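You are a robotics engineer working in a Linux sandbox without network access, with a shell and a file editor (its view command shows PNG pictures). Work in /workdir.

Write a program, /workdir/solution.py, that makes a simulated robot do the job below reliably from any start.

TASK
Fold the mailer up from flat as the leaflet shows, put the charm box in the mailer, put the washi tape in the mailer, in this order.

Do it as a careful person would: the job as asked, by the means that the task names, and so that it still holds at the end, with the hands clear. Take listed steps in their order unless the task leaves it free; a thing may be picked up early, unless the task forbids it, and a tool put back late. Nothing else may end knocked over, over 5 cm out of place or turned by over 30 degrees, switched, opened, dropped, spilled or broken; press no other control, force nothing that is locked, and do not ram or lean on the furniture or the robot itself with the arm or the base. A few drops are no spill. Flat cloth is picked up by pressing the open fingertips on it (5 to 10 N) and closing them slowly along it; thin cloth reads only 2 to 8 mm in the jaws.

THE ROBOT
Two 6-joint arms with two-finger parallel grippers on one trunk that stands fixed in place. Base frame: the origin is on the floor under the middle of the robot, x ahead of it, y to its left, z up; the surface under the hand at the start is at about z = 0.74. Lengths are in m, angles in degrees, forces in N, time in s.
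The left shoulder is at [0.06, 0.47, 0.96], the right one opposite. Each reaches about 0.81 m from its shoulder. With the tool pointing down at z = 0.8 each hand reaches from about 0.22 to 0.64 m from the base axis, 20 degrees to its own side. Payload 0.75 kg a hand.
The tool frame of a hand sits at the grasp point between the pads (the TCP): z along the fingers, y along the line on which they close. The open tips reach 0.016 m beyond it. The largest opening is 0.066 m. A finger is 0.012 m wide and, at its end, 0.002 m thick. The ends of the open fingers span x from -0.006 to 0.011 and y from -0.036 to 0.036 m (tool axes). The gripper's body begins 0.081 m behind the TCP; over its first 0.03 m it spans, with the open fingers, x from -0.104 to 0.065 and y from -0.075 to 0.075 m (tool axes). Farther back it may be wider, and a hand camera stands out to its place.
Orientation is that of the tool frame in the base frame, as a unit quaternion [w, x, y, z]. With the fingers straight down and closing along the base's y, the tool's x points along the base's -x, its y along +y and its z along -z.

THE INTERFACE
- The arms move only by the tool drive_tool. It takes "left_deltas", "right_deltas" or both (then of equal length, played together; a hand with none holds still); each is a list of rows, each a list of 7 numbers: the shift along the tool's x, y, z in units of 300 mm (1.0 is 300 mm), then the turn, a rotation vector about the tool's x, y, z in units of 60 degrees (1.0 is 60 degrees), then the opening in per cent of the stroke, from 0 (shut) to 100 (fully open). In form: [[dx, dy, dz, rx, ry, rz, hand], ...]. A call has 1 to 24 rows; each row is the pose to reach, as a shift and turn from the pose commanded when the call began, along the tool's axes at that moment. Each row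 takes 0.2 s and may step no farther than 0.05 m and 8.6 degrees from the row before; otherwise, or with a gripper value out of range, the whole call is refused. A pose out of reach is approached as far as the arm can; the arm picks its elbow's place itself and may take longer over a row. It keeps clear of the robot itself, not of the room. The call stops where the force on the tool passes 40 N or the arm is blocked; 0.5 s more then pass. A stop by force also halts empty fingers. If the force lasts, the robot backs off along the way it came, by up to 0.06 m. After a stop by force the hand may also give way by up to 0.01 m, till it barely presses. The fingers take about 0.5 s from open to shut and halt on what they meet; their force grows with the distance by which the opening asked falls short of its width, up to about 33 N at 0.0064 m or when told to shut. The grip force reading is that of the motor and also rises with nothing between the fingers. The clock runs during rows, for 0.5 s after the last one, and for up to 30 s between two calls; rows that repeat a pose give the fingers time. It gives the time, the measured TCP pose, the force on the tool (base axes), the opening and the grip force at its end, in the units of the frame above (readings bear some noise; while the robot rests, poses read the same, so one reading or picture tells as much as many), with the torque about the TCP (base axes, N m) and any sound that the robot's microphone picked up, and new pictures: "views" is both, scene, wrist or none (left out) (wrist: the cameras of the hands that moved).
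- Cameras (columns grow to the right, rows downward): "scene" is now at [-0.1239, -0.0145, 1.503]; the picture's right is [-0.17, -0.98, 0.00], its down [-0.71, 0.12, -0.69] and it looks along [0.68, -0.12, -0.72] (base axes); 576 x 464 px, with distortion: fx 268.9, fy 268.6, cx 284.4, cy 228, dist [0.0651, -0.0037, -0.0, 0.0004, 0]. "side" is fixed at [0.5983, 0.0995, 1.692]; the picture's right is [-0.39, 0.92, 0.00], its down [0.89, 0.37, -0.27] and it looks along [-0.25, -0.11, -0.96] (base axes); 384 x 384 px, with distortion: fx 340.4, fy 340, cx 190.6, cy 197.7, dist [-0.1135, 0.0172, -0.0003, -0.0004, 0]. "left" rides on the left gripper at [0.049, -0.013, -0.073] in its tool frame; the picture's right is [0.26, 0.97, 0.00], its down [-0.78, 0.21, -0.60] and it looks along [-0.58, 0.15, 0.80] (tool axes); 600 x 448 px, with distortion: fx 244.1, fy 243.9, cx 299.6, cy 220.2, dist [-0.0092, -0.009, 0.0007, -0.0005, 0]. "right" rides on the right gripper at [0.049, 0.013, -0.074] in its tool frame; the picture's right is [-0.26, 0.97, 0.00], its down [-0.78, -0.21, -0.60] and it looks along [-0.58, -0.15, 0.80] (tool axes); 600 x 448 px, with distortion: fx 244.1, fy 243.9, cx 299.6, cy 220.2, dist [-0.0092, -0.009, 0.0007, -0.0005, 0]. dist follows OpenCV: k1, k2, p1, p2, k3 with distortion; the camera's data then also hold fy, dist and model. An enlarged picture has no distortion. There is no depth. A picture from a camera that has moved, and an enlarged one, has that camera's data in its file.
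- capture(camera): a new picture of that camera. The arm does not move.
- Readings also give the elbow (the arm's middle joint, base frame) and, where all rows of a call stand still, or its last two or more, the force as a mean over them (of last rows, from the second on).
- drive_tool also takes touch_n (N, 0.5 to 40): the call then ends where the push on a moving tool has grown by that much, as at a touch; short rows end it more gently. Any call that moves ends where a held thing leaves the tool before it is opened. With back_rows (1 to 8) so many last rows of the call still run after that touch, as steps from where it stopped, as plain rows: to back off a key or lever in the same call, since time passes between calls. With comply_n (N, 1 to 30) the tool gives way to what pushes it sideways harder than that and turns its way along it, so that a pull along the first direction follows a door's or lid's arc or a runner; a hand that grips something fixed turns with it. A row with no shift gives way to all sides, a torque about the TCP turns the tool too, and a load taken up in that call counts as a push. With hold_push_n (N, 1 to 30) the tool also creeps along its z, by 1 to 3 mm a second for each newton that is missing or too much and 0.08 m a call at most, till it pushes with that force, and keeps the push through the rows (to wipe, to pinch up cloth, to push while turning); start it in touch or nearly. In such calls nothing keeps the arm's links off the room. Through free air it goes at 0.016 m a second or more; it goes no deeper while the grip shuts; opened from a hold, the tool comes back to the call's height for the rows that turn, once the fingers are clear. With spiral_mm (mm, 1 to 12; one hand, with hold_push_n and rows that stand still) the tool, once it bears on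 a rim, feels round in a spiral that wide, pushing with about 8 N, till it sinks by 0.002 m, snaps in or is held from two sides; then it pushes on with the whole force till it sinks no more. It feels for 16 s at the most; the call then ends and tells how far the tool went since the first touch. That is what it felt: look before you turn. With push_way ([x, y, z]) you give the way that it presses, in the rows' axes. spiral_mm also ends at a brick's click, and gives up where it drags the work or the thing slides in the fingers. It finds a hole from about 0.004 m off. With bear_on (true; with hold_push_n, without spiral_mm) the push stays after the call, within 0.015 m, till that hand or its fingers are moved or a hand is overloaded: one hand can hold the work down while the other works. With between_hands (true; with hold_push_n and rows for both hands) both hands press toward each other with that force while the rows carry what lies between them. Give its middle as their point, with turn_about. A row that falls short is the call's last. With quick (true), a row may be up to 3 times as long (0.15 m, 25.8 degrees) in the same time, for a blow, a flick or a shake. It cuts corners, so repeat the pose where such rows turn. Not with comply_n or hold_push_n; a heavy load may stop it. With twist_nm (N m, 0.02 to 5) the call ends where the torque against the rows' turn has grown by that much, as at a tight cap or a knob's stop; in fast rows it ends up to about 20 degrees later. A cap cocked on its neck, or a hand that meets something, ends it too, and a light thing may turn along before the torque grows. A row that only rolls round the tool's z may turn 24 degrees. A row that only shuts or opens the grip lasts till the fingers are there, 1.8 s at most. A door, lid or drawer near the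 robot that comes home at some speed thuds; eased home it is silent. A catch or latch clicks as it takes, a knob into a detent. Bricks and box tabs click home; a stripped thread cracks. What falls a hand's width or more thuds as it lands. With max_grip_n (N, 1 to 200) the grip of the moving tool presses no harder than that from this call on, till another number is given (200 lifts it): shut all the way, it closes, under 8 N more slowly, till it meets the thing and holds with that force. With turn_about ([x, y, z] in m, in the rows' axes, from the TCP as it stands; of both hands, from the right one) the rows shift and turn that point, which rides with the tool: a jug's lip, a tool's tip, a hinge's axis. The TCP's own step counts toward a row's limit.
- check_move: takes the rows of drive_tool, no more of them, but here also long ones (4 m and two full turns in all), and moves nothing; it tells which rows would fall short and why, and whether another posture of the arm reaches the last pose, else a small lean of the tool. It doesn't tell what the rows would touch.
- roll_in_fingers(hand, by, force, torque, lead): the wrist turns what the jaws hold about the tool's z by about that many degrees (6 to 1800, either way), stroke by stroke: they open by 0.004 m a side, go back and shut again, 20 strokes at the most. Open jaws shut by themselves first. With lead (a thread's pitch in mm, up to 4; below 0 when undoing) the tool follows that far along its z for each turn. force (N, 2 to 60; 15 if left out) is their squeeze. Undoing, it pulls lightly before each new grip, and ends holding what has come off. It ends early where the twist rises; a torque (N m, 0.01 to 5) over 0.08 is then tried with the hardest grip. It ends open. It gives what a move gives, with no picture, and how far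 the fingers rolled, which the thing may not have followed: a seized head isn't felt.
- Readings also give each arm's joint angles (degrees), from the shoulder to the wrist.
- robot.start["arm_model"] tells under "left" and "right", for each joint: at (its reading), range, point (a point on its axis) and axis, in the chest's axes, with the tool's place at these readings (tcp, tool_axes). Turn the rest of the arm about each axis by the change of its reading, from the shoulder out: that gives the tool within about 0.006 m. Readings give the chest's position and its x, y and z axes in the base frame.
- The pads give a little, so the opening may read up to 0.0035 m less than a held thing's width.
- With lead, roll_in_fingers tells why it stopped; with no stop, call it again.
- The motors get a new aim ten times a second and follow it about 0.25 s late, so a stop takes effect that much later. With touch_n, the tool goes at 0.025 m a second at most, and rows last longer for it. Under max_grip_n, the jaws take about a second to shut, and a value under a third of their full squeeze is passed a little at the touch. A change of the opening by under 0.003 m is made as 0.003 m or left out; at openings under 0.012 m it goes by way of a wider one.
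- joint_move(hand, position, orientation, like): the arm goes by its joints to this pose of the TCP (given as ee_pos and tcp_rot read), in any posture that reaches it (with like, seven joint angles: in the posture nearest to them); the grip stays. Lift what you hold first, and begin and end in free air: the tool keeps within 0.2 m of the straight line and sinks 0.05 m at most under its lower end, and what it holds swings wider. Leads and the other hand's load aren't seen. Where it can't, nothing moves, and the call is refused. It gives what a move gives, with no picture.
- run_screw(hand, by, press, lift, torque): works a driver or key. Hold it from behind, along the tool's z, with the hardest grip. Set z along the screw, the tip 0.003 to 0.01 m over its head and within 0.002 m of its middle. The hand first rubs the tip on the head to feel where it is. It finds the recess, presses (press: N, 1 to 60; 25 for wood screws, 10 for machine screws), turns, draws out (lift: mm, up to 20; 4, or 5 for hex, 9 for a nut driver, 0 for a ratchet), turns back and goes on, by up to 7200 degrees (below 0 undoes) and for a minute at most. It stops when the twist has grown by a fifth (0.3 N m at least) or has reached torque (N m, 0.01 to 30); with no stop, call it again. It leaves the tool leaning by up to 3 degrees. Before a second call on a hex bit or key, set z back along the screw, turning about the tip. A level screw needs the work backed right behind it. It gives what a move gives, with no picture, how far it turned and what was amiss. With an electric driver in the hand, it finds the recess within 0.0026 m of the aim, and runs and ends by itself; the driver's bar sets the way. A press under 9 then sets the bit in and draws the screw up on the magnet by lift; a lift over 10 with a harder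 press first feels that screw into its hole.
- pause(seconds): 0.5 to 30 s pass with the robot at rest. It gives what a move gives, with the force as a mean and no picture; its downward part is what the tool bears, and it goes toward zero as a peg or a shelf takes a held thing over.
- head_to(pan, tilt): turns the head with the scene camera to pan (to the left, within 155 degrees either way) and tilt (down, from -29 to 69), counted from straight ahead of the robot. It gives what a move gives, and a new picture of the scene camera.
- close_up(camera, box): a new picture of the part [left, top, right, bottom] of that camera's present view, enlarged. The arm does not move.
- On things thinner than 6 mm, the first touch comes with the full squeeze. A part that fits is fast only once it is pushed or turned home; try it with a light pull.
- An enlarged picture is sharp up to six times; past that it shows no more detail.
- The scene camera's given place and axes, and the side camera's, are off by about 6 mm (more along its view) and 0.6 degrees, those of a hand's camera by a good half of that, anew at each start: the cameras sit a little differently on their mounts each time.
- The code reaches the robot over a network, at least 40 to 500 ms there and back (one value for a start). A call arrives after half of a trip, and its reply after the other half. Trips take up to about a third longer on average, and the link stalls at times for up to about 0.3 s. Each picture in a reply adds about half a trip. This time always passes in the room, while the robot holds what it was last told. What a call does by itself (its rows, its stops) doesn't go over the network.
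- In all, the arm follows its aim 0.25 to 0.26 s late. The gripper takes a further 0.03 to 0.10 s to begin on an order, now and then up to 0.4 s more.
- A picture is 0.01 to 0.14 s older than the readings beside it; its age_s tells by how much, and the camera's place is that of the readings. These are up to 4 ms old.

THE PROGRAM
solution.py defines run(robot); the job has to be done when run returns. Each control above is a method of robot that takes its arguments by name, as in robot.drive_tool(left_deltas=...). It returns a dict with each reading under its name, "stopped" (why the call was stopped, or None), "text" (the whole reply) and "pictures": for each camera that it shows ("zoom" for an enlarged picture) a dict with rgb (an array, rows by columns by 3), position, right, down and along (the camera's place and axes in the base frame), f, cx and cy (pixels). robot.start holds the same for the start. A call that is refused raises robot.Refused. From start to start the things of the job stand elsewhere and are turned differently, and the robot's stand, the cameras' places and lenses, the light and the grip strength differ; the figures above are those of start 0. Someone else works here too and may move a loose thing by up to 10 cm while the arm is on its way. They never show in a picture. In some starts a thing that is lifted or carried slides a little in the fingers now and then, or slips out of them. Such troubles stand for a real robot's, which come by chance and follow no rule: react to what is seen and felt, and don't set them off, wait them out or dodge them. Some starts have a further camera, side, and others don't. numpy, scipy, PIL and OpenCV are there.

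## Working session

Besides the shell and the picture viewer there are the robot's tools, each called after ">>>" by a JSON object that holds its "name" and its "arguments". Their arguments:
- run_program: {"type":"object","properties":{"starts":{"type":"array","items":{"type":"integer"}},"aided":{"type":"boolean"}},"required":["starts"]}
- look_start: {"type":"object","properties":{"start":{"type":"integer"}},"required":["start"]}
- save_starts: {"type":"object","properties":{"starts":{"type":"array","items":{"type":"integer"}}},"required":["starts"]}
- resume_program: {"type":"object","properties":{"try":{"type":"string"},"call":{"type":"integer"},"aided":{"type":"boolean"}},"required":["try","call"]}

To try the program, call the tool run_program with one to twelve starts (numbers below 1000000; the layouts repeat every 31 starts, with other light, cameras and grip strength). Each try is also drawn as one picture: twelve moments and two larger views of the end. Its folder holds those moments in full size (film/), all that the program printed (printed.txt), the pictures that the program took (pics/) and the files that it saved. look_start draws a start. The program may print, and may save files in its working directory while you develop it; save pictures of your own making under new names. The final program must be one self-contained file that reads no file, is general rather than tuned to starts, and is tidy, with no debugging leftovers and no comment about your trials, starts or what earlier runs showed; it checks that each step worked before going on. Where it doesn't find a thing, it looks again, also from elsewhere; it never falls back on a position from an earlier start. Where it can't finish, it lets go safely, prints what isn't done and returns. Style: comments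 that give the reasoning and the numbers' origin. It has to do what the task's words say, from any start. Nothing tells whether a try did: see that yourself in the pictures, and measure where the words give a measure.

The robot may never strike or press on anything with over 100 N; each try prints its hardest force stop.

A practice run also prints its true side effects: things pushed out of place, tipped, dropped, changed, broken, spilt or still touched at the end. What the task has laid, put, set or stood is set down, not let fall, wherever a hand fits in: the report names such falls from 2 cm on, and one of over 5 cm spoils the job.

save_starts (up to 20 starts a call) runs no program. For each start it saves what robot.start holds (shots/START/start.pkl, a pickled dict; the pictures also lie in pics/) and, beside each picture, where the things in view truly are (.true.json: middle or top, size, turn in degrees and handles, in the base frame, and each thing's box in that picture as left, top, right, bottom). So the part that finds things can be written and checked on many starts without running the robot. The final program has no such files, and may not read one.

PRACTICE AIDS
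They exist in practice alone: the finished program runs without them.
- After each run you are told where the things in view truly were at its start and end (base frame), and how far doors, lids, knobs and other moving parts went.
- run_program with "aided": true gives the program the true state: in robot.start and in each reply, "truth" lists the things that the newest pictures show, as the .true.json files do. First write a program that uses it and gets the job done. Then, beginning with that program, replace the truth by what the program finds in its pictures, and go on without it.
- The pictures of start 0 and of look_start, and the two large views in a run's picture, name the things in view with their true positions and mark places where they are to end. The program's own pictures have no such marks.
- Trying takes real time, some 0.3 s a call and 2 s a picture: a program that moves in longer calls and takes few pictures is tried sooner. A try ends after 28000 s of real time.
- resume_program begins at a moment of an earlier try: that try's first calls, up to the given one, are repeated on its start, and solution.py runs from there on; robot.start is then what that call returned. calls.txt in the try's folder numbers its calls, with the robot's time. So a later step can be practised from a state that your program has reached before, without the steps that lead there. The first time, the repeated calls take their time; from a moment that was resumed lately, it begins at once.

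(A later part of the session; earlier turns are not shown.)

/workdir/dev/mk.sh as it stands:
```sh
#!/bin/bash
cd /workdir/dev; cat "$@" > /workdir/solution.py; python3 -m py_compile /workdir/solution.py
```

```bash
cd /workdir/src; wc -l *.py; cat mk.sh; cat dev.sh; cat a_core.py
```

```text
  351 a_core.py
  198 b_see.py
   52 c_job0.py
  157 c_model.py
  110 d_things.py
   30 dry.py
  148 e_eyes.py
  272 f_fold.py
   96 g_pack.py
  169 h_job.py
   20 off.py
    6 pics.py
    6 raw.py
    6 ri.py
   18 truth.py
   25 x_lift.py
    9 x_roll.py
   17 z_cal.py
  111 z_dev.py
 1801 total
#!/bin/bash
cd /workdir/src; cat "$@" > /workdir/solution.py; python3 -m py_compile /workdir/solution.py
#!/bin/bash
# usage: dev.sh [RUN CALL] ; extra python in $EXTRA
cd /workdir/src; cat a_core.py b_see.py c_model.py d_things.py e_eyes.py f_fold.py g_pack.py h_job.py truth.py z_dev.py > /workdir/solution.py
if [ -n "$1" ]; then python3 - >> /workdir/solution.py <<P
import pickle,base64,glob
S=pickle.load(open(glob.glob('/workdir/runs/$1*')[0]+'/dev.pkl','rb'))['states']
print('RESUME=%r'%base64.b64encode(pickle.dumps(S[$2])))
P
fi
echo "$EXTRA" >> /workdir/solution.py
python3 -m py_compile /workdir/solution.py
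"""Fold a roll-end mailer up from its flat blank, then put the charm box and the washi tape in it.

The arms are soft and their joint readings are degrees off, so the program first calibrates
arms and cameras on the flat blank. It then follows the leaflet: long walls up, ears in, side
walls up and rolled over the ears till their tabs click into the floor. One hand holds the
floor down while the other folds. Before and after every fold a model of the mailer is fitted
to a picture; a fold that has not taken is made again.

Lengths are in m, forces in N. Joint angles are in radians, all other angles in degrees.
"""
import re
from collections import Counter
from contextlib import suppress
from dataclasses import astuple, dataclass, replace
from functools import partial

import cv2
import numpy as np
from scipy.optimize import least_squares
from scipy.spatial import cKDTree

X, Y, Z = np.eye(3)
DEG = np.pi / 180
TABLE = 0.74            # height of the table top
TIP = 0.016             # the fingertips lie this far beyond the TCP
STROKE = 0.066          # widest opening
HOVER = 0.1             # fingertips at this height pass over standing walls
LEFT, RIGHT = 1, -1     # hands and ends of the mailer, by the sign of their y
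BACK, FRONT = 1, -1     # long walls, by the sign of their x
HAND_NAME = {LEFT: "left", RIGHT: "right"}


class Blocked(Exception):
    """A move was stopped or fell short."""


class Moved(Exception):
    """A thing is no longer where it was seen."""


class GiveUp(Exception):
    """The job cannot be finished."""


# ---------------------------------------------------------------- geometry

def turn(vector):
    """Rotation matrix of a rotation vector (radians)."""
    return cv2.Rodrigues(np.asarray(vector, float))[0]


def turn_of(matrix):
    """Rotation vector of a rotation matrix."""
    return cv2.Rodrigues(np.ascontiguousarray(matrix))[0].ravel()


def from_quaternion(quaternion):
    w, v = quaternion[0], np.array(quaternion[1:], float)
    return turn(v * 2 * np.arctan2(np.linalg.norm(v), w) / max(np.linalg.norm(v), 1e-12))


def polar(angle):
    return np.array([np.cos(angle * DEG), np.sin(angle * DEG)])


def length(vector):
    return float(np.linalg.norm(vector))


@dataclass
class Place:
    """A frame on the table top: z counts from the table, yaw from the base's x."""
    x: float = 0.0
    y: float = 0.0
    yaw: float = 0.0

    @property
    def point(self):
        return np.array([self.x, self.y])

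    @property
    def axes(self):
        return turn(self.yaw * DEG * Z)

    def to_base(self, points):
        return np.asarray(points, float) @ self.axes.T + [self.x, self.y, TABLE]

    def from_base(self, points):
        return (np.asarray(points, float) - [self.x, self.y, TABLE]) @ self.axes

    def changed(self, name, by):
        return replace(self, **{name: getattr(self, name) + by})

    def towards(self, other, part):
        return Place(*(a + (b - a) * part for a, b in zip(astuple(self), astuple(other))))

    def distance(self, other, radius=0.12):
        """How far a point at that radius can lie apart in the two frames."""
        return length(self.point - other.point) + radius * abs(self.yaw - other.yaw) * DEG


DOWN = np.diag([-1.0, 1.0, -1.0])       # fingers straight down, closing along y


def jaws_along(hand, lean, pitch=0.0):
    """Tool axes with the jaws along y. The tips lean towards the middle and pitch towards +x."""
    return turn(-hand * lean * DEG * X) @ turn(-pitch * DEG * Y) @ DOWN


def jaws_across(hand, lean, pitch=0.0):
    """As jaws_along, but the jaws close along x, and the camera is on the outer side."""
    return turn(-pitch * DEG * Y) @ turn(-hand * lean * DEG * X) @ turn(-hand * 90 * DEG * Z) @ DOWN


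# ---------------------------------------------------------------- arms

# Links and joint ranges as robot.start["arm_model"] gives them; its third joint is fixed.
UPPER_ARM, FOREARM, WRIST_TO_TCP = np.array([0.06, 0.0, 0.3]), 0.3, 0.1997
JOINT_LOW = DEG * np.array([-175, -104, 13, -175, -105, -175])
JOINT_HIGH = DEG * np.array([175, 70, 178, 175, 126, 175])
# How the joints follow their aim, fitted to commanded and measured poses: the sag per N m of
# the arm's weight, the lag from friction, and the stiffness (N m per radian) against a push.
SAG = DEG * np.array([0, 0.14, 0.16, 0.6, 0.5, 0])
FRICTION = DEG * np.array([0.22, 0.75, 0.52, 0.25, 0.2, 0.35])
STIFFNESS = np.array([100, 220, 200, 15, 35, 12.0])


@dataclass
class Aim:
    """A waypoint for one hand, in the frame of the move."""
    tip: tuple                  # where the working fingertip is to be
    axes: np.ndarray            # tool axes
    gap: float = 0.0            # opening
    finger: int = 0             # the working finger, by the sign of its tool y; 0: between the tips
    push: tuple = (0, 0, 0)     # force that the fingertip is to exert there
    squeeze: bool = False       # shut the jaws on something as thick as gap
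    swing: bool = False         # go by the joints, which keeps big turns clear of the wrist's limits


def lever(finger, gap):
    """The working fingertip in tool axes."""
    return np.array([0, finger * gap / 2, TIP])


class Arm:
    """Kinematics of one arm, and the difference between what is asked, read and true."""

    def __init__(self, hand, reply):
        self.hand, self.name = hand, HAND_NAME[hand]
        self.shoulder = np.array([0.06, 0.47 * hand, 0.96])
        self.offset = np.zeros(6)       # true joint angles less their readings
        self.mount = np.zeros(6)        # true place of the hand's camera less the given one
        self.read(reply)
        self.settle()

    def chain(self, q):
        """TCP, tool axes, and a point on and the direction of each joint's axis."""
        up = -self.hand * Z
        a = turn(q[0] * up)
        b = a @ turn(q[1] * Y)
        c = b @ turn(q[2] * Y)
        d = c @ turn(q[3] * up)
        e = d @ turn(q[4] * Y)
        tool = e @ turn(q[5] * up)
        elbow = self.shoulder + b @ UPPER_ARM
        wrist = elbow + c[:, 2] * FOREARM
        points = np.array([self.shoulder, self.shoulder, elbow, wrist, wrist, wrist])
        axes = np.array([up, b @ Y, c @ Y, d @ up, e @ Y, tool @ up])
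        return wrist + tool[:, 2] * WRIST_TO_TCP, tool, points, axes

    def forward(self, q):
        return self.chain(q)[:2]

    def inverse(self, tcp, tool, near=None):
        """Joint angles with the elbow up, and the wrist bent forwards or else as in near."""
        reach = tcp - WRIST_TO_TCP * tool[:, 2] - self.shoulder
        upper, kink = length(UPPER_ARM), np.arctan2(UPPER_ARM[0], UPPER_ARM[2])
        bend = np.arccos(np.clip((reach @ reach - upper ** 2 - FOREARM ** 2) / (2 * upper * FOREARM), -1, 1))
        tilt = np.arctan2(length(reach[:2]), reach[2]) - np.arctan2(
            FOREARM * np.sin(bend), upper + FOREARM * np.cos(bend))
        heading = np.arctan2(reach[1], reach[0])
        w = (turn(heading * Z) @ turn((tilt + bend) * Y)).T @ tool
        q = np.array([-self.hand * heading, tilt - kink, bend + kink,
                      -self.hand * np.arctan2(w[1, 2], w[0, 2]), np.arccos(np.clip(w[2, 2], -1, 1)),
                      -self.hand * np.arctan2(w[2, 1], -w[2, 0])])
        if near is None:
            return q
        flipped = q * [1, 1, 1, 1, -1, 1] + [0, 0, 0, np.pi, 0, np.pi]
        changes = [(option - near + np.pi) % (2 * np.pi) - np.pi for option in (q, flipped)]
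        return near + min(changes, key=lambda change: np.abs(change).sum())

    def leeway(self, tip, tool):
        """By how many degrees the joints stay inside their ranges with the fingertips there."""
        q = self.inverse(tip - TIP * tool[:, 2], tool)
        # Near its straight position the wrist would have to whirl round, so it stays bent by 15 degrees.
        return min(*(q - JOINT_LOW), *(JOINT_HIGH - q), q[4] - 15 * DEG) / DEG

    def sag(self, q):
        """How far the arm's own weight (three point masses, kg) bends each joint."""
        _, tool, points, axes = self.chain(q)
        shoulder, elbow, wrist = points[1:4]
        torque = np.zeros(6)
        for mass, centre, n in ((0.8, (shoulder + elbow) / 2, 2), (0.9, (elbow + wrist) / 2, 3),
                                (0.9, wrist + 0.07 * tool[:, 2], 6)):
            torque[:n] += (np.cross(centre - points[:n], -9.81 * mass * Z) * axes[:n]).sum(1)
        return SAG * torque

    def read(self, reply):
        coarse = DEG * np.delete(reply[self.name + "_joint angles"], 2)
        # The pose is given with more digits than the joint angles.
        self.reading = self.inverse(np.array(reply[self.name + "_ee_pos"], float),
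                                    from_quaternion(reply[self.name + "_tcp_rot"]), coarse)
        self.opening = reply[self.name + "_finger_gap"]
        self.grip_force = reply[self.name + "_gripper_force"]

    def settle(self):
        """Take the arm's present posture for its aim, as the robot does after a stop."""
        self.q = self.reading + self.offset
        self.command = self.forward(self.reading - self.sag(self.q))
        self.lag = np.zeros(6)
        self.push = np.zeros(3)
        self.gap = self.asked_gap = float(np.clip(self.opening, 0, STROKE))

    def anchor(self):
        """Rows count from the commanded pose, which no reading gives: infer it from where the free arm rests."""
        miss = self.reading + self.offset - self.q
        # Only a part of it is taken, as the friction adds a millimetre of chance.
        self.command = self.forward(self.inverse(*self.command, self.q) + 0.6 * miss)

    def fingertip(self, finger=0):
        """Where the fingertip truly is."""
        tcp, tool = self.forward(self.reading + self.offset)
        return tcp + tool @ lever(finger, self.opening)

    def command_for(self, q, push, tip):
        """The pose to ask for so that the joints truly come to q while the tip pushes."""
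        self.lag = np.clip(self.lag + (q - self.q) / (0.15 * DEG), -1, 1)
        self.q = q
        tcp, tool, points, axes = self.chain(q)
        torque = np.cross(axes, tcp + tool @ tip - points) @ push
        asked = q - self.offset - self.sag(q) + FRICTION * self.lag + torque / STIFFNESS
        return self.forward(np.clip(asked, JOINT_LOW + 0.002, JOINT_HIGH - 0.002))

    def leg(self, aim, place, step):
        """The way to an aim: the number of rows it needs, and a function that makes a row."""
        q0, push0, gap0 = self.q, self.push, self.gap
        tcp0, tool0 = self.forward(q0)
        tip0, tip1 = tcp0 + tool0 @ lever(aim.finger, gap0), place.to_base(aim.tip)
        tool1, push1 = place.axes @ aim.axes, place.axes @ np.array(aim.push, float)
        q1 = self.inverse(tip1 - tool1 @ lever(aim.finger, aim.gap), tool1)
        twist = turn_of(tool0.T @ tool1)
        # A row makes at most 6 degrees, 4 N or 12 mm of opening, so that the arm keeps up.
        rows = max(length(tip1 - tip0) / step, length(twist) / (6 * DEG), length(push1 - push0) / 4,
                   abs(aim.gap - gap0) / 0.012, np.abs(q1 - q0).max() / (7 * DEG) * aim.swing)

        def row(part):
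            self.gap = gap0 + (aim.gap - gap0) * part
            self.push = push0 + (push1 - push0) * part
            tip = lever(aim.finger, self.gap)
            if aim.swing:
                tcp, tool = self.forward(q0 + (q1 - q0) * part)
                tcp = tcp + Z * max(0, min(tip0[2], tip1[2]) - (tcp + tool @ tip)[2])   # no dip on the way
            else:
                tool = tool0 @ turn(twist * part)
                tcp = tip0 + (tip1 - tip0) * part - tool @ tip
            # Openings under 12 mm go by way of wider ones, so none is asked for on the way.
            self.asked_gap = 0.0 if aim.squeeze else max(self.gap, min(aim.gap, 0.012)) * (aim.gap > 0)
            return (*self.command_for(self.inverse(tcp, tool, self.q), self.push, tip), self.asked_gap)

        return rows, row


class Rig:
    """Both arms: turns lists of waypoints into drive_tool calls."""

    def __init__(self, robot):
        self.robot = robot
        self.arms = {hand: Arm(hand, robot.start) for hand in (LEFT, RIGHT)}
        self.clicks = 0         # heard so far

    def note(self, reply):
        for arm in self.arms.values():
            if arm.name + "_ee_pos" in reply:
                arm.read(reply)
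        self.clicks += str(reply.get("heard", "")).count("click")
        return reply

    def move(self, place, paths, step=0.025, wait=0, carrying=False, **options):
        """Take each hand through its waypoints, in step with the other; wait adds rows at rest."""
        rows = {hand: [] for hand in paths}
        for i in range(max(map(len, paths.values()))):
            legs = {hand: self.arms[hand].leg(path[min(i, len(path) - 1)], place, step)
                    for hand, path in paths.items()}
            count = max(1, int(np.ceil(max(need for need, _ in legs.values()) - 1e-6)))
            for hand, (_, row) in legs.items():
                rows[hand] += [row(k / count) for k in range(1, count + 1)]
        return self.play({hand: part + part[-1:] * wait for hand, part in rows.items()}, carrying, options)

    def within_limits(self, rows):
        """Add rows where a step would pass the interface's 0.05 m or 8.6 degrees."""
        last = {hand: self.arms[hand].command for hand in rows}
        result = {hand: [] for hand in rows}
        for row in zip(*rows.values()):
            steps = {hand: (tcp - last[hand][0], turn_of(last[hand][1].T @ tool), gap)
                     for hand, (tcp, tool, gap) in zip(rows, row)}
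            count = int(np.ceil(max(max(length(shift) / 0.048, length(twist) / (8.3 * DEG), 1)
                                    for shift, twist, _ in steps.values())))
            for hand, (shift, twist, gap) in steps.items():
                tcp, tool = last[hand]
                result[hand] += [(tcp + shift * k / count, tool @ turn(twist * k / count), gap)
                                 for k in range(1, count + 1)]
                last[hand] = result[hand][-1][:2]
        return result

    def play(self, rows, carrying, options):
        """Send the rows, 24 to a call. Pictures, if asked for, come with the last call."""
        views = options.pop("views", "none")
        resumed = 0
        while True:
            rows = self.within_limits(rows)
            count = len(next(iter(rows.values())))
            deltas = {}
            for hand, part in rows.items():
                arm = self.arms[hand]
                tcp0, tool0 = arm.command
                deltas[arm.name + "_deltas"] = [
                    np.r_[tool0.T @ (tcp - tcp0) / 0.3, turn_of(tool0.T @ tool) / (60 * DEG),
                          np.clip(100 * gap / STROKE, 0, 100)].tolist() for tcp, tool, gap in part[:24]]
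                arm.command = part[:24][-1][:2]
            reply = self.note(self.robot.drive_tool(**deltas, **options, views=views if count <= 24 else "none"))
            stop = reply["stopped"] or ""
            if "held thing" in stop and not carrying and resumed < 6:
                # Card that swings out from between the fingers counts as a lost load: go on from there.
                resumed += 1
                done = int(re.search(r"row (\d+)", stop).group(1)) - 1
                rows = {hand: rows[hand][done:] if hand in rows else [(*arm.command, arm.asked_gap)] * (count - done)
                        for hand, arm in self.arms.items()}
                for arm in self.arms.values():
                    arm.command = arm.forward(arm.reading - arm.sag(arm.q))
            elif stop or "out of reach" in reply["text"]:
                for hand in self.arms if stop else rows:
                    self.arms[hand].settle()
                raise Blocked(stop or "a pose was out of reach")
            elif count > 24:
                rows = {hand: part[24:] for hand, part in rows.items()}
            else:
                for arm in map(self.arms.get, rows):
                    if arm.fingertip()[2] > TABLE + 0.8 * HOVER:
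                        arm.anchor()
                return reply
```

```bash
cd /workdir/src; cat f_fold.py
```

```text
# ---------------------------------------------------------------- folding

HOLD = 14           # presses the floor down firmly enough against any of the folds


def rest_after(peak):
    """A crease gives elastically for some 14 degrees and keeps about 0.62 of the rest."""
    return 0.62 * (peak - 14)


def side_wall_point(outer, curl, along):
    """y and z of a point in the middle of the inner panel's card, so far from its crease."""
    rim = min(0.85 * curl, 97) if outer >= 90 else curl / 2     # the first crease gives first
    return [SIDE_CREASE, CARD / 2] + OUTER * polar(outer) + RIM * polar(outer + rim) + along * polar(outer + curl)


class Folder:
    """The single folds, in the mailer's frame. One hand works while the other holds the mailer down.

    Each takes the number of attempts made at it before, and returns the outcomes to look for.
    """

    def __init__(self, rig, eyes):
        self.rig, self.eyes = rig, eyes
        self.hand = self.spot = self.holder_axes = None
        self.clicks = Counter()     # heard at each end since its side wall was last rolled

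    def held(self, z=CARD, press=HOLD, pull=(0, 0)):
        """An aim for the holder; pull meets the worker's push, so that the mailer stays put."""
        return Aim((*self.spot, z), self.holder_axes, push=(*pull, -press))

    def work(self, path, holder=None, **options):
        paths = {self.hand: path, -self.hand: holder} if holder else {self.hand: path}
        heard = self.rig.clicks
        try:
            self.rig.move(self.eyes.mailer.place, paths, **options)
        finally:
            self.clicks[self.hand] += self.rig.clicks - heard
        return self.rig.arms[self.hand]

    def begin(self, hand, first, spot, lean):
        """Hover, make sure of the mailer, put the holder on its spot and the worker at its first aim."""
        self.hand, self.spot, self.holder_axes = hand, (spot[0], -hand * spot[1]), jaws_along(-hand, lean, 5)
        x, y, z = first.tip
        self.work([replace(first, tip=(x, y, max(HOVER, z) + 0.01), swing=True)],
                  [replace(self.held(HOVER + 0.01, 0), swing=True)], step=0.04)
        self.eyes.confirm()
        self.work([replace(first, tip=(x, y, z + up)) for up in (0.04, 0.008, 0)],
                  [self.held(0.04, 0), self.held(0.011, 0), self.held(press=0), self.held()], step=0.02)

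    def end(self):
        self.rig.move(self.eyes.mailer.place, {-self.hand: [self.held(press=0), self.held(HOVER + 0.02, 0)]}, step=0.03)

    def drag(self, goal, attempt):
        """Slide the mailer to that place with both shut hands, on side walls that still lie or else on the floor."""
        def both(z, press=0, swing=False):
            spots = {hand: (0.15, 20) if self.eyes.mailer.folds["side", hand] < 30 else (0.07, 10) for hand in (LEFT, RIGHT)}
            return {hand: [Aim((0, y * hand, z), jaws_across(hand, lean, 10), push=(0, 0, -press), swing=swing)]
                    for hand, (y, lean) in spots.items()}

        start = self.eyes.mailer.place
        self.rig.move(start, both(HOVER, swing=True), step=0.04)
        self.eyes.confirm()
        self.rig.move(start, both(0.02), step=0.03)
        touch = CARD + 0.0025       # a leaning finger touches with its corner
        self.rig.move(start, both(touch), step=0.008)
        self.rig.move(start, both(touch, 6 + attempt))
        # The soft arms trail by about 8 mm under the table's friction.
        beyond = start.towards(goal, 1 + 0.008 / max(start.distance(goal), 0.016))
        self.rig.move(beyond, both(touch, 6 + attempt), step=0.01)
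        self.rig.move(goal, {hand: path + both(HOVER)[hand] for hand, path in both(0.012).items()}, step=0.03)
        self.eyes.mailer = Mailer(goal, self.eyes.mailer.folds)
        return []

    def lift_by_edge(self, hand, edge, angles, spot, lean):
        """Lift a panel that lies flat: the outer finger's pad pushes on its cut edge and takes it along.

        edge(angle) is where the edge is as the panel rises. The pad meets the edge almost squarely,
        leaning just enough to keep the other finger off the card.
        """
        def aim(angle, out=0.0, up=0.0, push=0.0, down=0.0):
            x, y, z = edge(angle)
            return Aim((x, hand * (y + out), z - CARD / 2 + up), jaws_along(hand, 9), 0.056, hand,
                       (0, -hand * push, -down))

        def against(push):
            return self.held(pull=(0, hand * push / 2))

        self.begin(hand, aim(0, 0.008), spot, lean)
        # The tip bears on the table, or it would ride up over the thin edge.
        push = 4.5
        arm = self.work([aim(0, 0.008, down=4), aim(0, down=4), aim(0, push=push, down=4)],
                        [self.held(), self.held(), against(push)], step=0.005)
        # The joints' friction takes an unknown part of the push; the gripper's motor feels the rest.
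        while arm.grip_force < 4 and push < 9:
            push += min(2, 0.9 * (4.5 - arm.grip_force))
            self.work([aim(0, push=push, down=4)], [against(push)])
        # Once the edge is up, the full push would buckle the creases.
        pushes = [push * max(0.55, 1 - edge(angle)[2] / 0.08) for angle in angles]
        self.work([aim(angle, push=push) for angle, push in zip(angles, pushes)], [*map(against, pushes)],
                  step=0.012, wait=1)
        top = angles[-1]
        self.work([aim(0.75 * top, 0.009), aim(0.6 * top, 0.02), aim(0.6 * top, 0.025, 0.04),
                   aim(0, 0.01, HOVER + 0.02)], [self.held()])
        self.end()

    def lift_ear(self, side, attempt):
        """A long wall is too stiff to rise by its edge, so its left ear is raised as a handle."""
        self.lift_by_edge(LEFT, lambda angle: about_cross_crease((0.093, EAR_CREASE + EAR_LENGTH, CARD / 2),
                                                                 EAR_CREASE, angle) * [side, 1, 1],
                          (0, 2, 4, 6, 9, 12, 15, 18, 21, 24, 28, 32, 36, 40, 44), (0.093 * side, 0.05), 35)
        return [{("ear", side, LEFT): rest_after(44)}]

    def crank_wall(self, side, attempt):
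        """Pinch the raised ear at 45 degrees, where it is stiff, and lever the long wall up by it."""
        axes = jaws_along(LEFT, 45, -10 if side == BACK else 20)    # the pitch keeps the wrist in its range
        top = 58

        def under(y, z):
            return Aim((0.1 * side, y, z), axes, 0.034, LEFT)

        def gripping(angle, gap=CARD, along=0.028, lift=0.0):
            return Aim(on_ear((0.1, EAR_CREASE + along, CARD / 2), angle, 45) * [side, 1, 1],
                       turn(-side * angle * DEG * Y) @ axes, gap, 0,
                       (-side * lift * polar(angle)[1], 0, lift * polar(angle)[0]), squeeze=gap == CARD)

        self.begin(LEFT, under(0.182, 0.007), (-0.015 * side, 0.05), 35)
        self.work([under(0.155, 0.006), under(0.143, 0.007)], step=0.02)
        angle = 0
        if self.work([gripping(0)], step=0.008, wait=2).opening > 0.0008:       # the card reads 1.9 mm
            angle = rest_after(top) + 3
            self.work([gripping(a, lift=min(a / 3.5, 4)) for a in (7, 14, 25, 35, 45, top)] + [gripping(angle)], step=0.01)
        self.work([gripping(angle, 0.04), gripping(angle, 0.04), gripping(angle, 0.04, 0.14)], step=0.02)
        self.end()
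        return [{("wall", side): rest_after(top), ("ear", side, LEFT): 22}]

    def flatten_ear(self, side, attempt):
        """Press the ear back, or it would be folded under when its wall is pushed over."""
        wall = self.eyes.mailer.folds["wall", side]

        def on(ear, up=0.0, press=0.0):
            tip = on_ear((0.088, EAR_CREASE + 0.05, CARD), wall, ear) * [side, 1, 1] + Z * up
            return Aim(tip, jaws_along(LEFT, 10, 5), push=(0, 0, -press))

        self.begin(LEFT, on(self.eyes.mailer.folds["ear", side, LEFT], 0.006), (-0.015 * side, 0.05), 35)
        self.work([on(10), on(-3 - 2 * attempt, press=1.5), on(10), on(10, 0.09)], step=0.015)
        self.end()
        return [{("wall", side): wall - 7, ("ear", side, LEFT): 8}]

    def fold_wall(self, side, attempt):
        """Push the long wall over as far as it goes, about 160 degrees: it springs back upright."""
        rest = self.eyes.mailer.folds["wall", side]

        def at(x, z, pitch=0.0, push=0.0, angle=0.0):
            """The outer finger, measured from the crease, pushing square to a wall at that angle."""
            return Aim((side * (WALL_CREASE + x), 0.04, CARD / 2 + z), jaws_across(LEFT, 25, -side * pitch), 0.045, side,
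                       (-side * push * polar(angle)[1], 0, push * polar(angle)[0]))

        def on_edge(angle, below, push):    # the pad, pitched under the wall, slides on its edge
            x, z = WALL_HEIGHT * polar(angle)
            return at(x - below * np.tan(8 * DEG) + 0.001, max(z - below, 0.008), 12, push, angle)

        def on_face(angle, push, radius=0.05):
            return at(*(radius * polar(angle) + CARD / 2 * polar(angle - 90)), 0, push, angle + 10 * (angle > 90))

        # Angle, push and radius. The ears bind on the side walls and give way only bit by bit,
        # so the last part is pushed twice.
        last = [(135, 6, 0.052), (145, 9, 0.054), (152, 13, 0.054), (157, 17 + min(attempt, 2), 0.054)]
        over = [(88, 3.5), (102, 4), (112, 5.5), (122, 6), *last, last[-1], (145, 4, 0.054), (122, 2), (110, 1), *last]
        if rest < 65:
            path = [at(WALL_HEIGHT + 0.012, 0.008, 12), on_edge(rest, 0.019, 0)]
            path += [on_edge(*step) for step in ((40, 0.019, 1.5), (55, 0.018, 3), (70, 0.015, 3.3)) if step[0] > rest]
        else:
            path = [on_face(rest - 18, 0)]
        path += [on_face(*step) for step in over]
        self.begin(LEFT, path[0], (-0.015 * side, 0.05), 35)
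        self.work(path, [self.held(pull=(-aim.push[0] / 2, 0)) for aim in path], step=0.012, wait=2)
        self.work([on_face(150, 4, 0.054), on_face(130, 2.5), on_face(105, 1), on_face(85, 0), on_face(70, 0),
                   on_face(78, 0, 0.115)], [self.held()], step=0.02)
        self.end()
        # The ears are bent outwards on the way, as they meet the side walls.
        return [{("wall", side): wall, ("ear", side, LEFT): ear, ("ear", side, RIGHT): ear}
                for wall, ear in ((88, -38), (75, -5))]

    def tuck_ear(self, side, end, attempt):
        """Swing the ear in and pinch it flat against its wall: it springs back square to it."""
        rest = self.eyes.mailer.folds["ear", side, end]
        outer, inner = side * end, -side * end      # the fingers outside and inside the long wall

        def at(x, y, gap, finger, z=0.014, push=(0, 0)):
            return Aim((side * x, end * y, z), jaws_across(end, 30), gap, finger, (side * push[0], end * push[1], 0))

        def on(ear, gap, finger, radius, push=1.5):
            # The finger is 11 mm wide, so its near corner touches the ear.
            cos, sin = polar(ear)
            return at(WALL_CREASE - radius * sin + CARD / 2 * cos,
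                      EAR_CREASE + radius * cos + CARD / 2 * sin + 0.0048 * np.clip(ear / 15, -1, 1),
                      gap, finger, push=(-push * cos, -push * sin))

        behind = at(0.028, 0.155, STROKE, inner)
        if rest < 55:
            self.begin(end, at(0.122, 0.128, STROKE, outer), (0, 0.06), 10)
            self.work([on(-50, STROKE, outer, 0.038, 0), on(-30, STROKE, outer, 0.038), on(0, 0.055, outer, 0.038)]
                      + [on(ear, 0.045, outer, 0.038) for ear in (25, 50, 75, 95, 115)], step=0.015)
            self.work([on(90, 0.045, outer, 0.038, 0), on(55, 0.045, outer, 0.038, 0), at(0.04, 0.155, STROKE, outer, 0.085),
                       at(0.028, 0.155, STROKE, inner, 0.085), behind])
        else:
            self.begin(end, behind, (0, 0.06), 10)
        self.work([on(70, STROKE, inner, 0.042, 0)] + [on(ear, gap, inner, 0.042) for ear, gap in
                                                       ((95, STROKE), (120, 0.055), (140, 0.04), (155, 0.028))], step=0.015)
        self.work([replace(at(WALL_CREASE - CARD, 0.07, 0.008, 0), squeeze=True)], step=0.015, wait=2)
        self.work([at(WALL_CREASE - CARD, 0.07, 0.03, 0), on(140, 0.04, inner, 0.042, 0), on(115, STROKE, inner, 0.042, 0),
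                   on(85, STROKE, inner, 0.042, 0), at(0.025, 0.125, STROKE, inner, HOVER)], step=0.02)
        self.end()
        return [{("ear", side, end): 93}]

    def lift_side_wall(self, end, attempt):
        """Raise the side wall far enough for a finger to get under it. All its creases give alike."""
        self.lift_by_edge(end, lambda angle: (0, *side_wall_point(angle, 1.8 * angle, INNER)),
                          (0, 0.7, 1.4, 2, 3, 4, 5.5, 7, 9, 11, 13, 16, 19, 22, 25, 28, 31), (0, 0.045), 14)
        return [{("side", end): 20, ("curl", end): 2}]

    def roll_side_wall(self, end, attempt):
        """Stand the side wall up, roll it over the ears, and lock it."""
        def on(outer, curl, along, lean, gap, push=0.0):
            """The inner finger on the outside of the inner panel."""
            normal = polar(outer + curl - 90)
            y, z = side_wall_point(outer, curl, along) + CARD / 2 * normal
            return Aim((0, end * y, z), jaws_along(end, lean), gap, -end,
                       (0, -end * push * normal[0], -push * normal[1]))

        def under(y):
            return Aim((0, end * y, 0.012), jaws_along(end, 35))

        self.clicks[end] = 0
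        self.begin(end, under(0.252), (0, 0.045), 14)
        self.work([under(0.215)] + [on(outer, 20, 0.035, 35, 0, 1.2) for outer in (20, 35, 50, 65, 80)]
                  + [on(90, 25, 0.035, 35, 0, 1.2)], step=0.02)
        # The jaws open as the wall curls, so that the outer finger passes outside it.
        self.work([on(90, 50, 0.04, 30, 0.04, 3), on(90, 75, 0.045, 25, 0.05, 3), on(90, 100, 0.049, 18, 0.06, 1),
                   on(90, 120, 0.05, 10, 0.054), on(90, 140, 0.05, 8, 0.046), on(90, 148, 0.052, 4, 0.04),
                   on(90, 155, 0.054, 0, 0.032)], step=0.012)
        return self.clinch(end)

    def astride(self, end, gap, z=0.014, press=0.0):
        return Aim((0, end * (SIDE_CREASE - RIM / 2), z), jaws_along(end, 0), gap, push=(0, 0, -press),
                   squeeze=gap < 0.012)

    def clinch(self, end):
        """Pinch the rolled wall shut, and slide the pinch down: that draws the tabs into their slots."""
        arm = self.rig.arms[end]
        # The tabs scrape over the floor and may jam; each new pinch takes them farther.
        for _ in range(5):
            self.work([self.astride(end, 0.01)], step=0.01, wait=4, max_grip_n=200)
            if arm.opening < 0.0115:        # the two walls and the ears between them read 8.5 mm
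                break
            self.work([self.astride(end, max(arm.opening + 0.002, 0.012))], wait=1)
        for press in (10, 15, 20, 25):
            if arm.opening < 0.0115 and self.clicks[end] < 2:
                self.work([self.astride(end, 0.01, press=press)], wait=2, max_grip_n=14)
        self.work([self.astride(end, 0.01)])
        # Wide open, the jaws cannot take a wall along that springs back.
        self.work([self.astride(end, STROKE), self.astride(end, STROKE, HOVER + 0.02)], step=0.03, max_grip_n=200)
        self.end()
        return [{("side", end): 90, ("curl", end): 180}, {("side", end): 47, ("curl", end): 100}]

    def lock_side_wall(self, end, attempt):
        """For a wall that stays rolled, though its tabs have not clicked."""
        self.begin(end, self.astride(end, 0.05), (0, 0.045), 14)
        return self.clinch(end)
```

```bash
cd /workdir/src; cat h_job.py; cat g_pack.py
```

```text
# ---------------------------------------------------------------- the job

# The arms reach round the back wall only with the mailer near them, and round everything else
# only with it a little farther off. Found by tracing the joints through the folds.
STATIONS = {BACK: Place(0.397, 0.012, 6), FRONT: Place(0.457, 0, -6)}
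# x and y ranges, in the mailer's frame, of the blank and of where a hand comes as low as the things.
BLANK_AREA = [((-0.13, 0.13), (-0.168, 0.168)), ((-0.068, 0.068), (-0.243, 0.243))]
HAND_AREA = {BACK: [((0.06, 0.16), (0.1, 0.31))],
             FRONT: [((-0.18, -0.07), (0.1, 0.31)), ((-0.02, 0.02), (-0.3, 0.3))]}
# Where the things go in the mailer; the jaws close along these y, which keeps the fingers off
# the walls and off the first thing.
SPOTS = {CHARM_BOX: Place(0, 0.028, 0), WASHI_TAPE: Place(0, -0.045, 90)}
ATTEMPTS = 7


def points_in(areas, place):
    return place.to_base([(x, y, 0) for xs, ys in areas for x in np.linspace(*xs, 14) for y in np.linspace(*ys, 40)])


class Job:
    def __init__(self, robot):
        self.rig = Rig(robot)
        self.eyes = Eyes(self.rig)
        self.folder = Folder(self.rig, self.eyes)
        self.carrier = Carrier(self.rig, self.eyes)
        self.stations = STATIONS
        self.attempts = Counter()

    def count(self, name, *which):
        """The number of earlier attempts at this; gives up after too many."""
        self.attempts[(name, *which)] += 1
        if self.attempts[(name, *which)] > ATTEMPTS:
            raise GiveUp(f"{ATTEMPTS} attempts to {name.replace('_', ' ')} have failed")
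        return self.attempts[(name, *which)] - 1

    def withdraw(self):
        """Let go and draw back along the fingers. The lower hand goes last, as it may hold the mailer down."""
        for arm in sorted(self.rig.arms.values(), key=lambda arm: -arm.fingertip()[2]):
            tip, tool = BASE.from_base(arm.fingertip()), arm.forward(arm.reading + arm.offset)[1]
            back = tip - 0.04 * tool[:, 2]
            gap = min(STROKE, arm.opening + 0.012) if arm.opening > 0.001 else 0.0
            path = [Aim(point, tool, gap) for point in (tip, tip, tip, back, back + Z * max(0, HOVER + 0.03 - back[2]))]
            with suppress(Blocked):
                self.rig.move(BASE, {arm.hand: path}, step=0.02, max_grip_n=200)

    def choose_stations(self):
        """Shift the work sideways where that keeps it clear of a thing that must stay."""
        things = [self.eyes.find(kind) for kind in SPOTS]
        room = Room(self.eyes.overview(), things)

        def clearance(stations):    # beside the mailer; in front it may overhang the table's edge
            points = np.vstack([points_in(BLANK_AREA + HAND_AREA[side], place) for side, place in stations.items()])
            return min(room.around(points[points[:, 0] > 0.38]).min(), 0.012)

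        self.stations = max(({side: place.changed("y", by) for side, place in STATIONS.items()}
                             for by in (0, 0.01, -0.01, 0.02, -0.02)), key=clearance)

    def make_room(self):
        """Set the things to pack aside where the blank will sweep or a hand come near them."""
        stops = [self.eyes.mailer.place, self.stations[BACK], self.stations[FRONT]]
        sweep = [a.towards(b, part) for a, b in zip(stops, stops[1:]) for part in np.linspace(0, 1, 5)]
        area = cKDTree(np.vstack([points_in(BLANK_AREA, place) for place in sweep]
                                 + [points_in(HAND_AREA[side], place) for side, place in self.stations.items()])[:, :2])
        for kind in SPOTS:
            reach = kind.width * (0.5 if kind.is_round else 0.71) + 0.012
            while area.query((thing := self.eyes.find(kind)).place.point)[0] < reach:
                self.count("set aside the " + kind.name)
                room = Room(self.eyes.overview(), [thing])
                spots = np.c_[room.x.ravel(), room.y.ravel()]
                spots = spots[(area.query(spots)[0] > reach + 0.012) & (room.around(spots) > 0.07) & (spots[:, 0] < 0.58)]
                if not len(spots):
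                    print(f"There is no room to set the {kind.name} aside.")
                    break
                spot = spots[np.argmin(np.linalg.norm(spots - thing.place.point, axis=1))]
                free = room.around(np.linspace(thing.place.point, spot, 20)).min() > 0.04
                self.attempt(self.carrier.carry, thing, Place(*spot), room, 0.012 if free else 0.05)

    def attempt(self, action, *arguments):
        """The action's result, or else the trouble that has ended it."""
        try:
            return action(*arguments)
        except (Blocked, Moved) as trouble:
            print(f"{action.__name__}: {trouble}")
            self.withdraw()
            return trouble

    def next_for_wall(self, side):
        folds, folder = self.eyes.mailer.folds, self.folder
        wall, ear = folds["wall", side], folds["ear", side, LEFT]
        # A wall that leans out holds its ears up in the way of the side walls; some degrees do no harm.
        if wall > 88 - 1.5 * self.attempts["fold_wall", side]:
            return None
        if wall < 12:
            return folder.lift_ear if ear < 12 else folder.crank_wall, side
        return folder.flatten_ear if ear > 13 and wall < 65 else folder.fold_wall, side

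    def next_for_ends(self):
        folds, folder = self.eyes.mailer.folds, self.folder
        for end in (LEFT, RIGHT):
            for side in (BACK, FRONT):
                if folds["ear", side, end] < 75 and folds["side", end] < 30:
                    return folder.tuck_ear, side, end
        for end in (LEFT, RIGHT):
            if folds["side", end] < 12:
                return folder.lift_side_wall, end
            if folds["side", end] < 72:     # unless it is caught inside, a rolled wall springs back to 50 degrees
                return folder.roll_side_wall, end
            if folder.clicks[end] < 2 and self.attempts["lock_side_wall", end] < 3:
                return folder.lock_side_wall, end
        return None

    def fold_until_done(self, choose, station):
        """Make the fold that the pictures call for, and look again, till there is none."""
        self.make_room()
        self.eyes.look()
        while step := choose():
            fold, *arguments = step
            mailer, drags = self.eyes.mailer, ("drag", *arguments, fold.__name__)
            # With both side walls up, two hands no longer fit on the mailer to drag it.
            if (mailer.place.distance(station) > 0.018 + 0.006 * self.attempts[drags]
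                    and min(mailer.folds["side", end] for end in (LEFT, RIGHT)) < 30):
                outcomes = self.attempt(self.folder.drag, station, self.count(*drags))
            else:
                outcomes = self.attempt(fold, *arguments, self.count(fold.__name__, *arguments))
            if isinstance(outcomes, Blocked):       # anything may have happened, or a thing lies in the way
                self.eyes.look([mailer.folds])
                self.make_room()
            self.eyes.look([] if isinstance(outcomes, Exception) else outcomes)

    def fold(self):
        self.eyes.calibrate()
        self.choose_stations()
        for side in (BACK, FRONT):
            self.fold_until_done(partial(self.next_for_wall, side), self.stations[side])
        self.fold_until_done(self.next_for_ends, self.stations[FRONT])
        for end in (LEFT, RIGHT):
            if self.folder.clicks[end] < 2:
                print(f"The {HAND_NAME[end]} side wall stays rolled, but not both its tabs were heard to click.")

    def pack(self, kind):
        set_down = False
        while True:
            thing = self.eyes.find(kind)
            mailer = self.eyes.locate()
            inside = -beyond_walls(mailer, thing.place.to_base(Z))
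            # A thing that has fallen in is set down properly, unless it lies too near a wall for the fingers.
            if inside > 0.008 and (set_down or inside < 0.045):
                return
            self.count("pack the " + kind.name)
            goal = Place(*mailer.place.to_base((*SPOTS[kind].point, 0))[:2], mailer.place.yaw + SPOTS[kind].yaw)
            room = Room(self.eyes.overview(), [thing])
            set_down = not self.attempt(self.carrier.carry, thing, goal, room, OVER_WALLS, CARD)


def run(robot):
    job = Job(robot)
    steps = [("fold the mailer", job.fold)] + [(f"put the {kind.name} in", partial(job.pack, kind)) for kind in SPOTS]
    for number, (_, step) in enumerate(steps):
        try:
            step()
        except (GiveUp, Blocked, robot.Refused) as trouble:
            print(f"Stopped: {trouble}. Not done: {', '.join(name for name, _ in steps[number:])}.")
            with suppress(Blocked, robot.Refused):
                job.withdraw()
                job.eyes.raise_hands()
            return
    print("The mailer is folded, and the charm box and the washi tape are in it.")


# ---------------------------------------------------------------- carrying

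GRIP = 12               # ample for things of some grams, and gentle on card
GRIP_HEIGHT = 0.006     # of the fingertips over what the thing stands on
OVER_WALLS = 0.088      # a lift that clears the walls by 2 cm, should the thing slide in the fingers


def gripping_axes(yaw, tilt):
    """The jaws close along the y of that yaw. A tilt about this line keeps the pads flat on the thing."""
    return turn(yaw * DEG * Z) @ turn(tilt * DEG * Y) @ DOWN


def beyond_walls(mailer, points):
    """How far points lie outside the walls of the folded mailer; below zero inside."""
    return (np.abs(mailer.place.from_base(points)[..., :2]) - [WALL_CREASE, SIDE_CREASE - RIM / 2]).max(-1)


class Carrier:
    """Picks a thing up and sets it down."""

    def __init__(self, rig, eyes):
        self.rig, self.eyes = rig, eyes

    def elbow_room(self, room, place, yaw):
        """A cost for how near the open fingers, and less so the gripper's body, come to other things."""
        frame = Place(place.x, place.y, yaw)
        fingers = frame.to_base([(0, y, 0) for y in (-0.06, -0.045, -0.035, 0.035, 0.045, 0.06)])
        clearance = room.around(fingers)
        if self.eyes.mailer.folds["wall", BACK] > 45:
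            clearance = np.minimum(clearance, np.abs(beyond_walls(self.eyes.mailer, fingers)))
        body = room.around(frame.to_base([(0.104, 0, 0), (-0.09, 0, 0), (0, 0.08, 0), (0, -0.08, 0)]))
        return 3000 * max(0, 0.025 - clearance.min()) + 3 * np.sum(body < 0.01)

    def choose_grip(self, arm, thing, goal, room, keep_yaw):
        """The yaw of the jaws at the thing and at the goal, and their tilt."""
        def strain(place, yaw, tilt):
            leeway = min(arm.leeway(place.to_base(Z * z), gripping_axes(yaw, tilt)) for z in (GRIP_HEIGHT, HOVER))
            return 4 * max(0, 6 - leeway) + 0.03 * abs((yaw + 45 * arm.hand + 180) % 360 - 180)

        spacing = 180 if thing.on_edge else 30 if thing.kind.is_round else 90
        options = []
        for yaw in thing.place.yaw + np.arange(0, 360, spacing):
            cramped = self.elbow_room(room, thing.place, yaw)
            for goal_yaw in (yaw,) if keep_yaw else (goal.yaw, goal.yaw + 180):
                cost = cramped + keep_yaw * self.elbow_room(room, goal, yaw)
                options += [(cost + strain(thing.place, yaw, tilt) + strain(goal, goal_yaw, tilt) + 0.5 * abs(tilt),
                             yaw, goal_yaw, tilt) for tilt in range(-30, 31, 5)]
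        return min(options)[1:]

    def carry(self, thing, goal, room, lift, level=0.0):
        """Take the thing, lifted by so much, to the goal, and set it down on that level.

        Into the mailer the jaws close along the goal's y; on the table the thing is not turned.
        """
        hand = LEFT if thing.place.y + goal.y > 0 else RIGHT
        arm = self.rig.arms[hand]
        yaw, goal_yaw, tilt = self.choose_grip(arm, thing, goal, room, keep_yaw=not level)

        def go(place, yaw, heights, gap, squeeze=False, swing=False, **options):
            self.rig.move(BASE, {hand: [Aim((place.x, place.y, z), gripping_axes(yaw, tilt), gap, squeeze=squeeze, swing=swing)
                                        for z in heights]}, **options)

        # The hand's own camera has the last word, as the thing may have been moved meanwhile.
        above = Aim((thing.place.x, thing.place.y, HOVER - 0.015), gripping_axes(yaw, tilt), STROKE, swing=True)
        self.rig.move(BASE, {hand: [replace(above, tip=(*above.tip[:2], HOVER + 0.03))]}, step=0.04)
        seen = find_thing(self.eyes.from_hands(BASE, {hand: [above]})[0], thing.kind, thing.place)
        if not seen or seen.on_edge != thing.on_edge or seen.place.distance(thing.place, 0) > 0.025:
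            raise Moved(f"the {thing.kind.name} is not under the hand")
        if thing.on_edge or not thing.kind.is_round:
            yaw += (seen.place.yaw - yaw + 45) % 90 - 45
        width, at = thing.grip_width, seen.place
        low = GRIP_HEIGHT + CARD * (level and beyond_walls(self.eyes.mailer, at.to_base(Z)) < 0)
        go(at, yaw, (thing.height + 0.02, low), min(STROKE, width + 0.03), step=0.015)
        go(at, yaw, (low,), width, squeeze=True, wait=5, max_grip_n=GRIP)
        if abs(arm.opening - width) > 0.007:
            raise Moved(f"the fingers have missed the {thing.kind.name}")
        try:
            go(at, yaw, (low + 0.01, low + lift), width, squeeze=True, carrying=True, step=0.02)
            go(goal, goal_yaw, (low + lift,), width, squeeze=True, swing=bool(level), carrying=True)
            if level:
                self.eyes.confirm(0.01)
            go(goal, goal_yaw, (level + GRIP_HEIGHT + 0.01, level + GRIP_HEIGHT - 0.001), width, squeeze=True,
               carrying=True, step=0.012, wait=2)
            if abs(arm.opening - width) > 0.007:
                raise Moved(f"the {thing.kind.name} has slipped out")
        except (Blocked, Moved):
            if arm.opening > width - 0.007:     # still held: back to where it stood, rather than let it fall
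                here = Place(*arm.fingertip()[:2])
                go(here, goal_yaw if here.distance(goal, 0) < here.distance(at, 0) else yaw, (low + lift,), width, squeeze=True)
                go(at, yaw, (low + lift,), width, squeeze=True, swing=True)
                go(at, yaw, (low,), width, squeeze=True, step=0.012, wait=2)
            raise
        go(goal, goal_yaw, (level + GRIP_HEIGHT,), width + 0.011, wait=3, max_grip_n=200)
        go(goal, goal_yaw, (thing.height + 0.01, HOVER + 0.02), width + 0.011, step=0.02)
```

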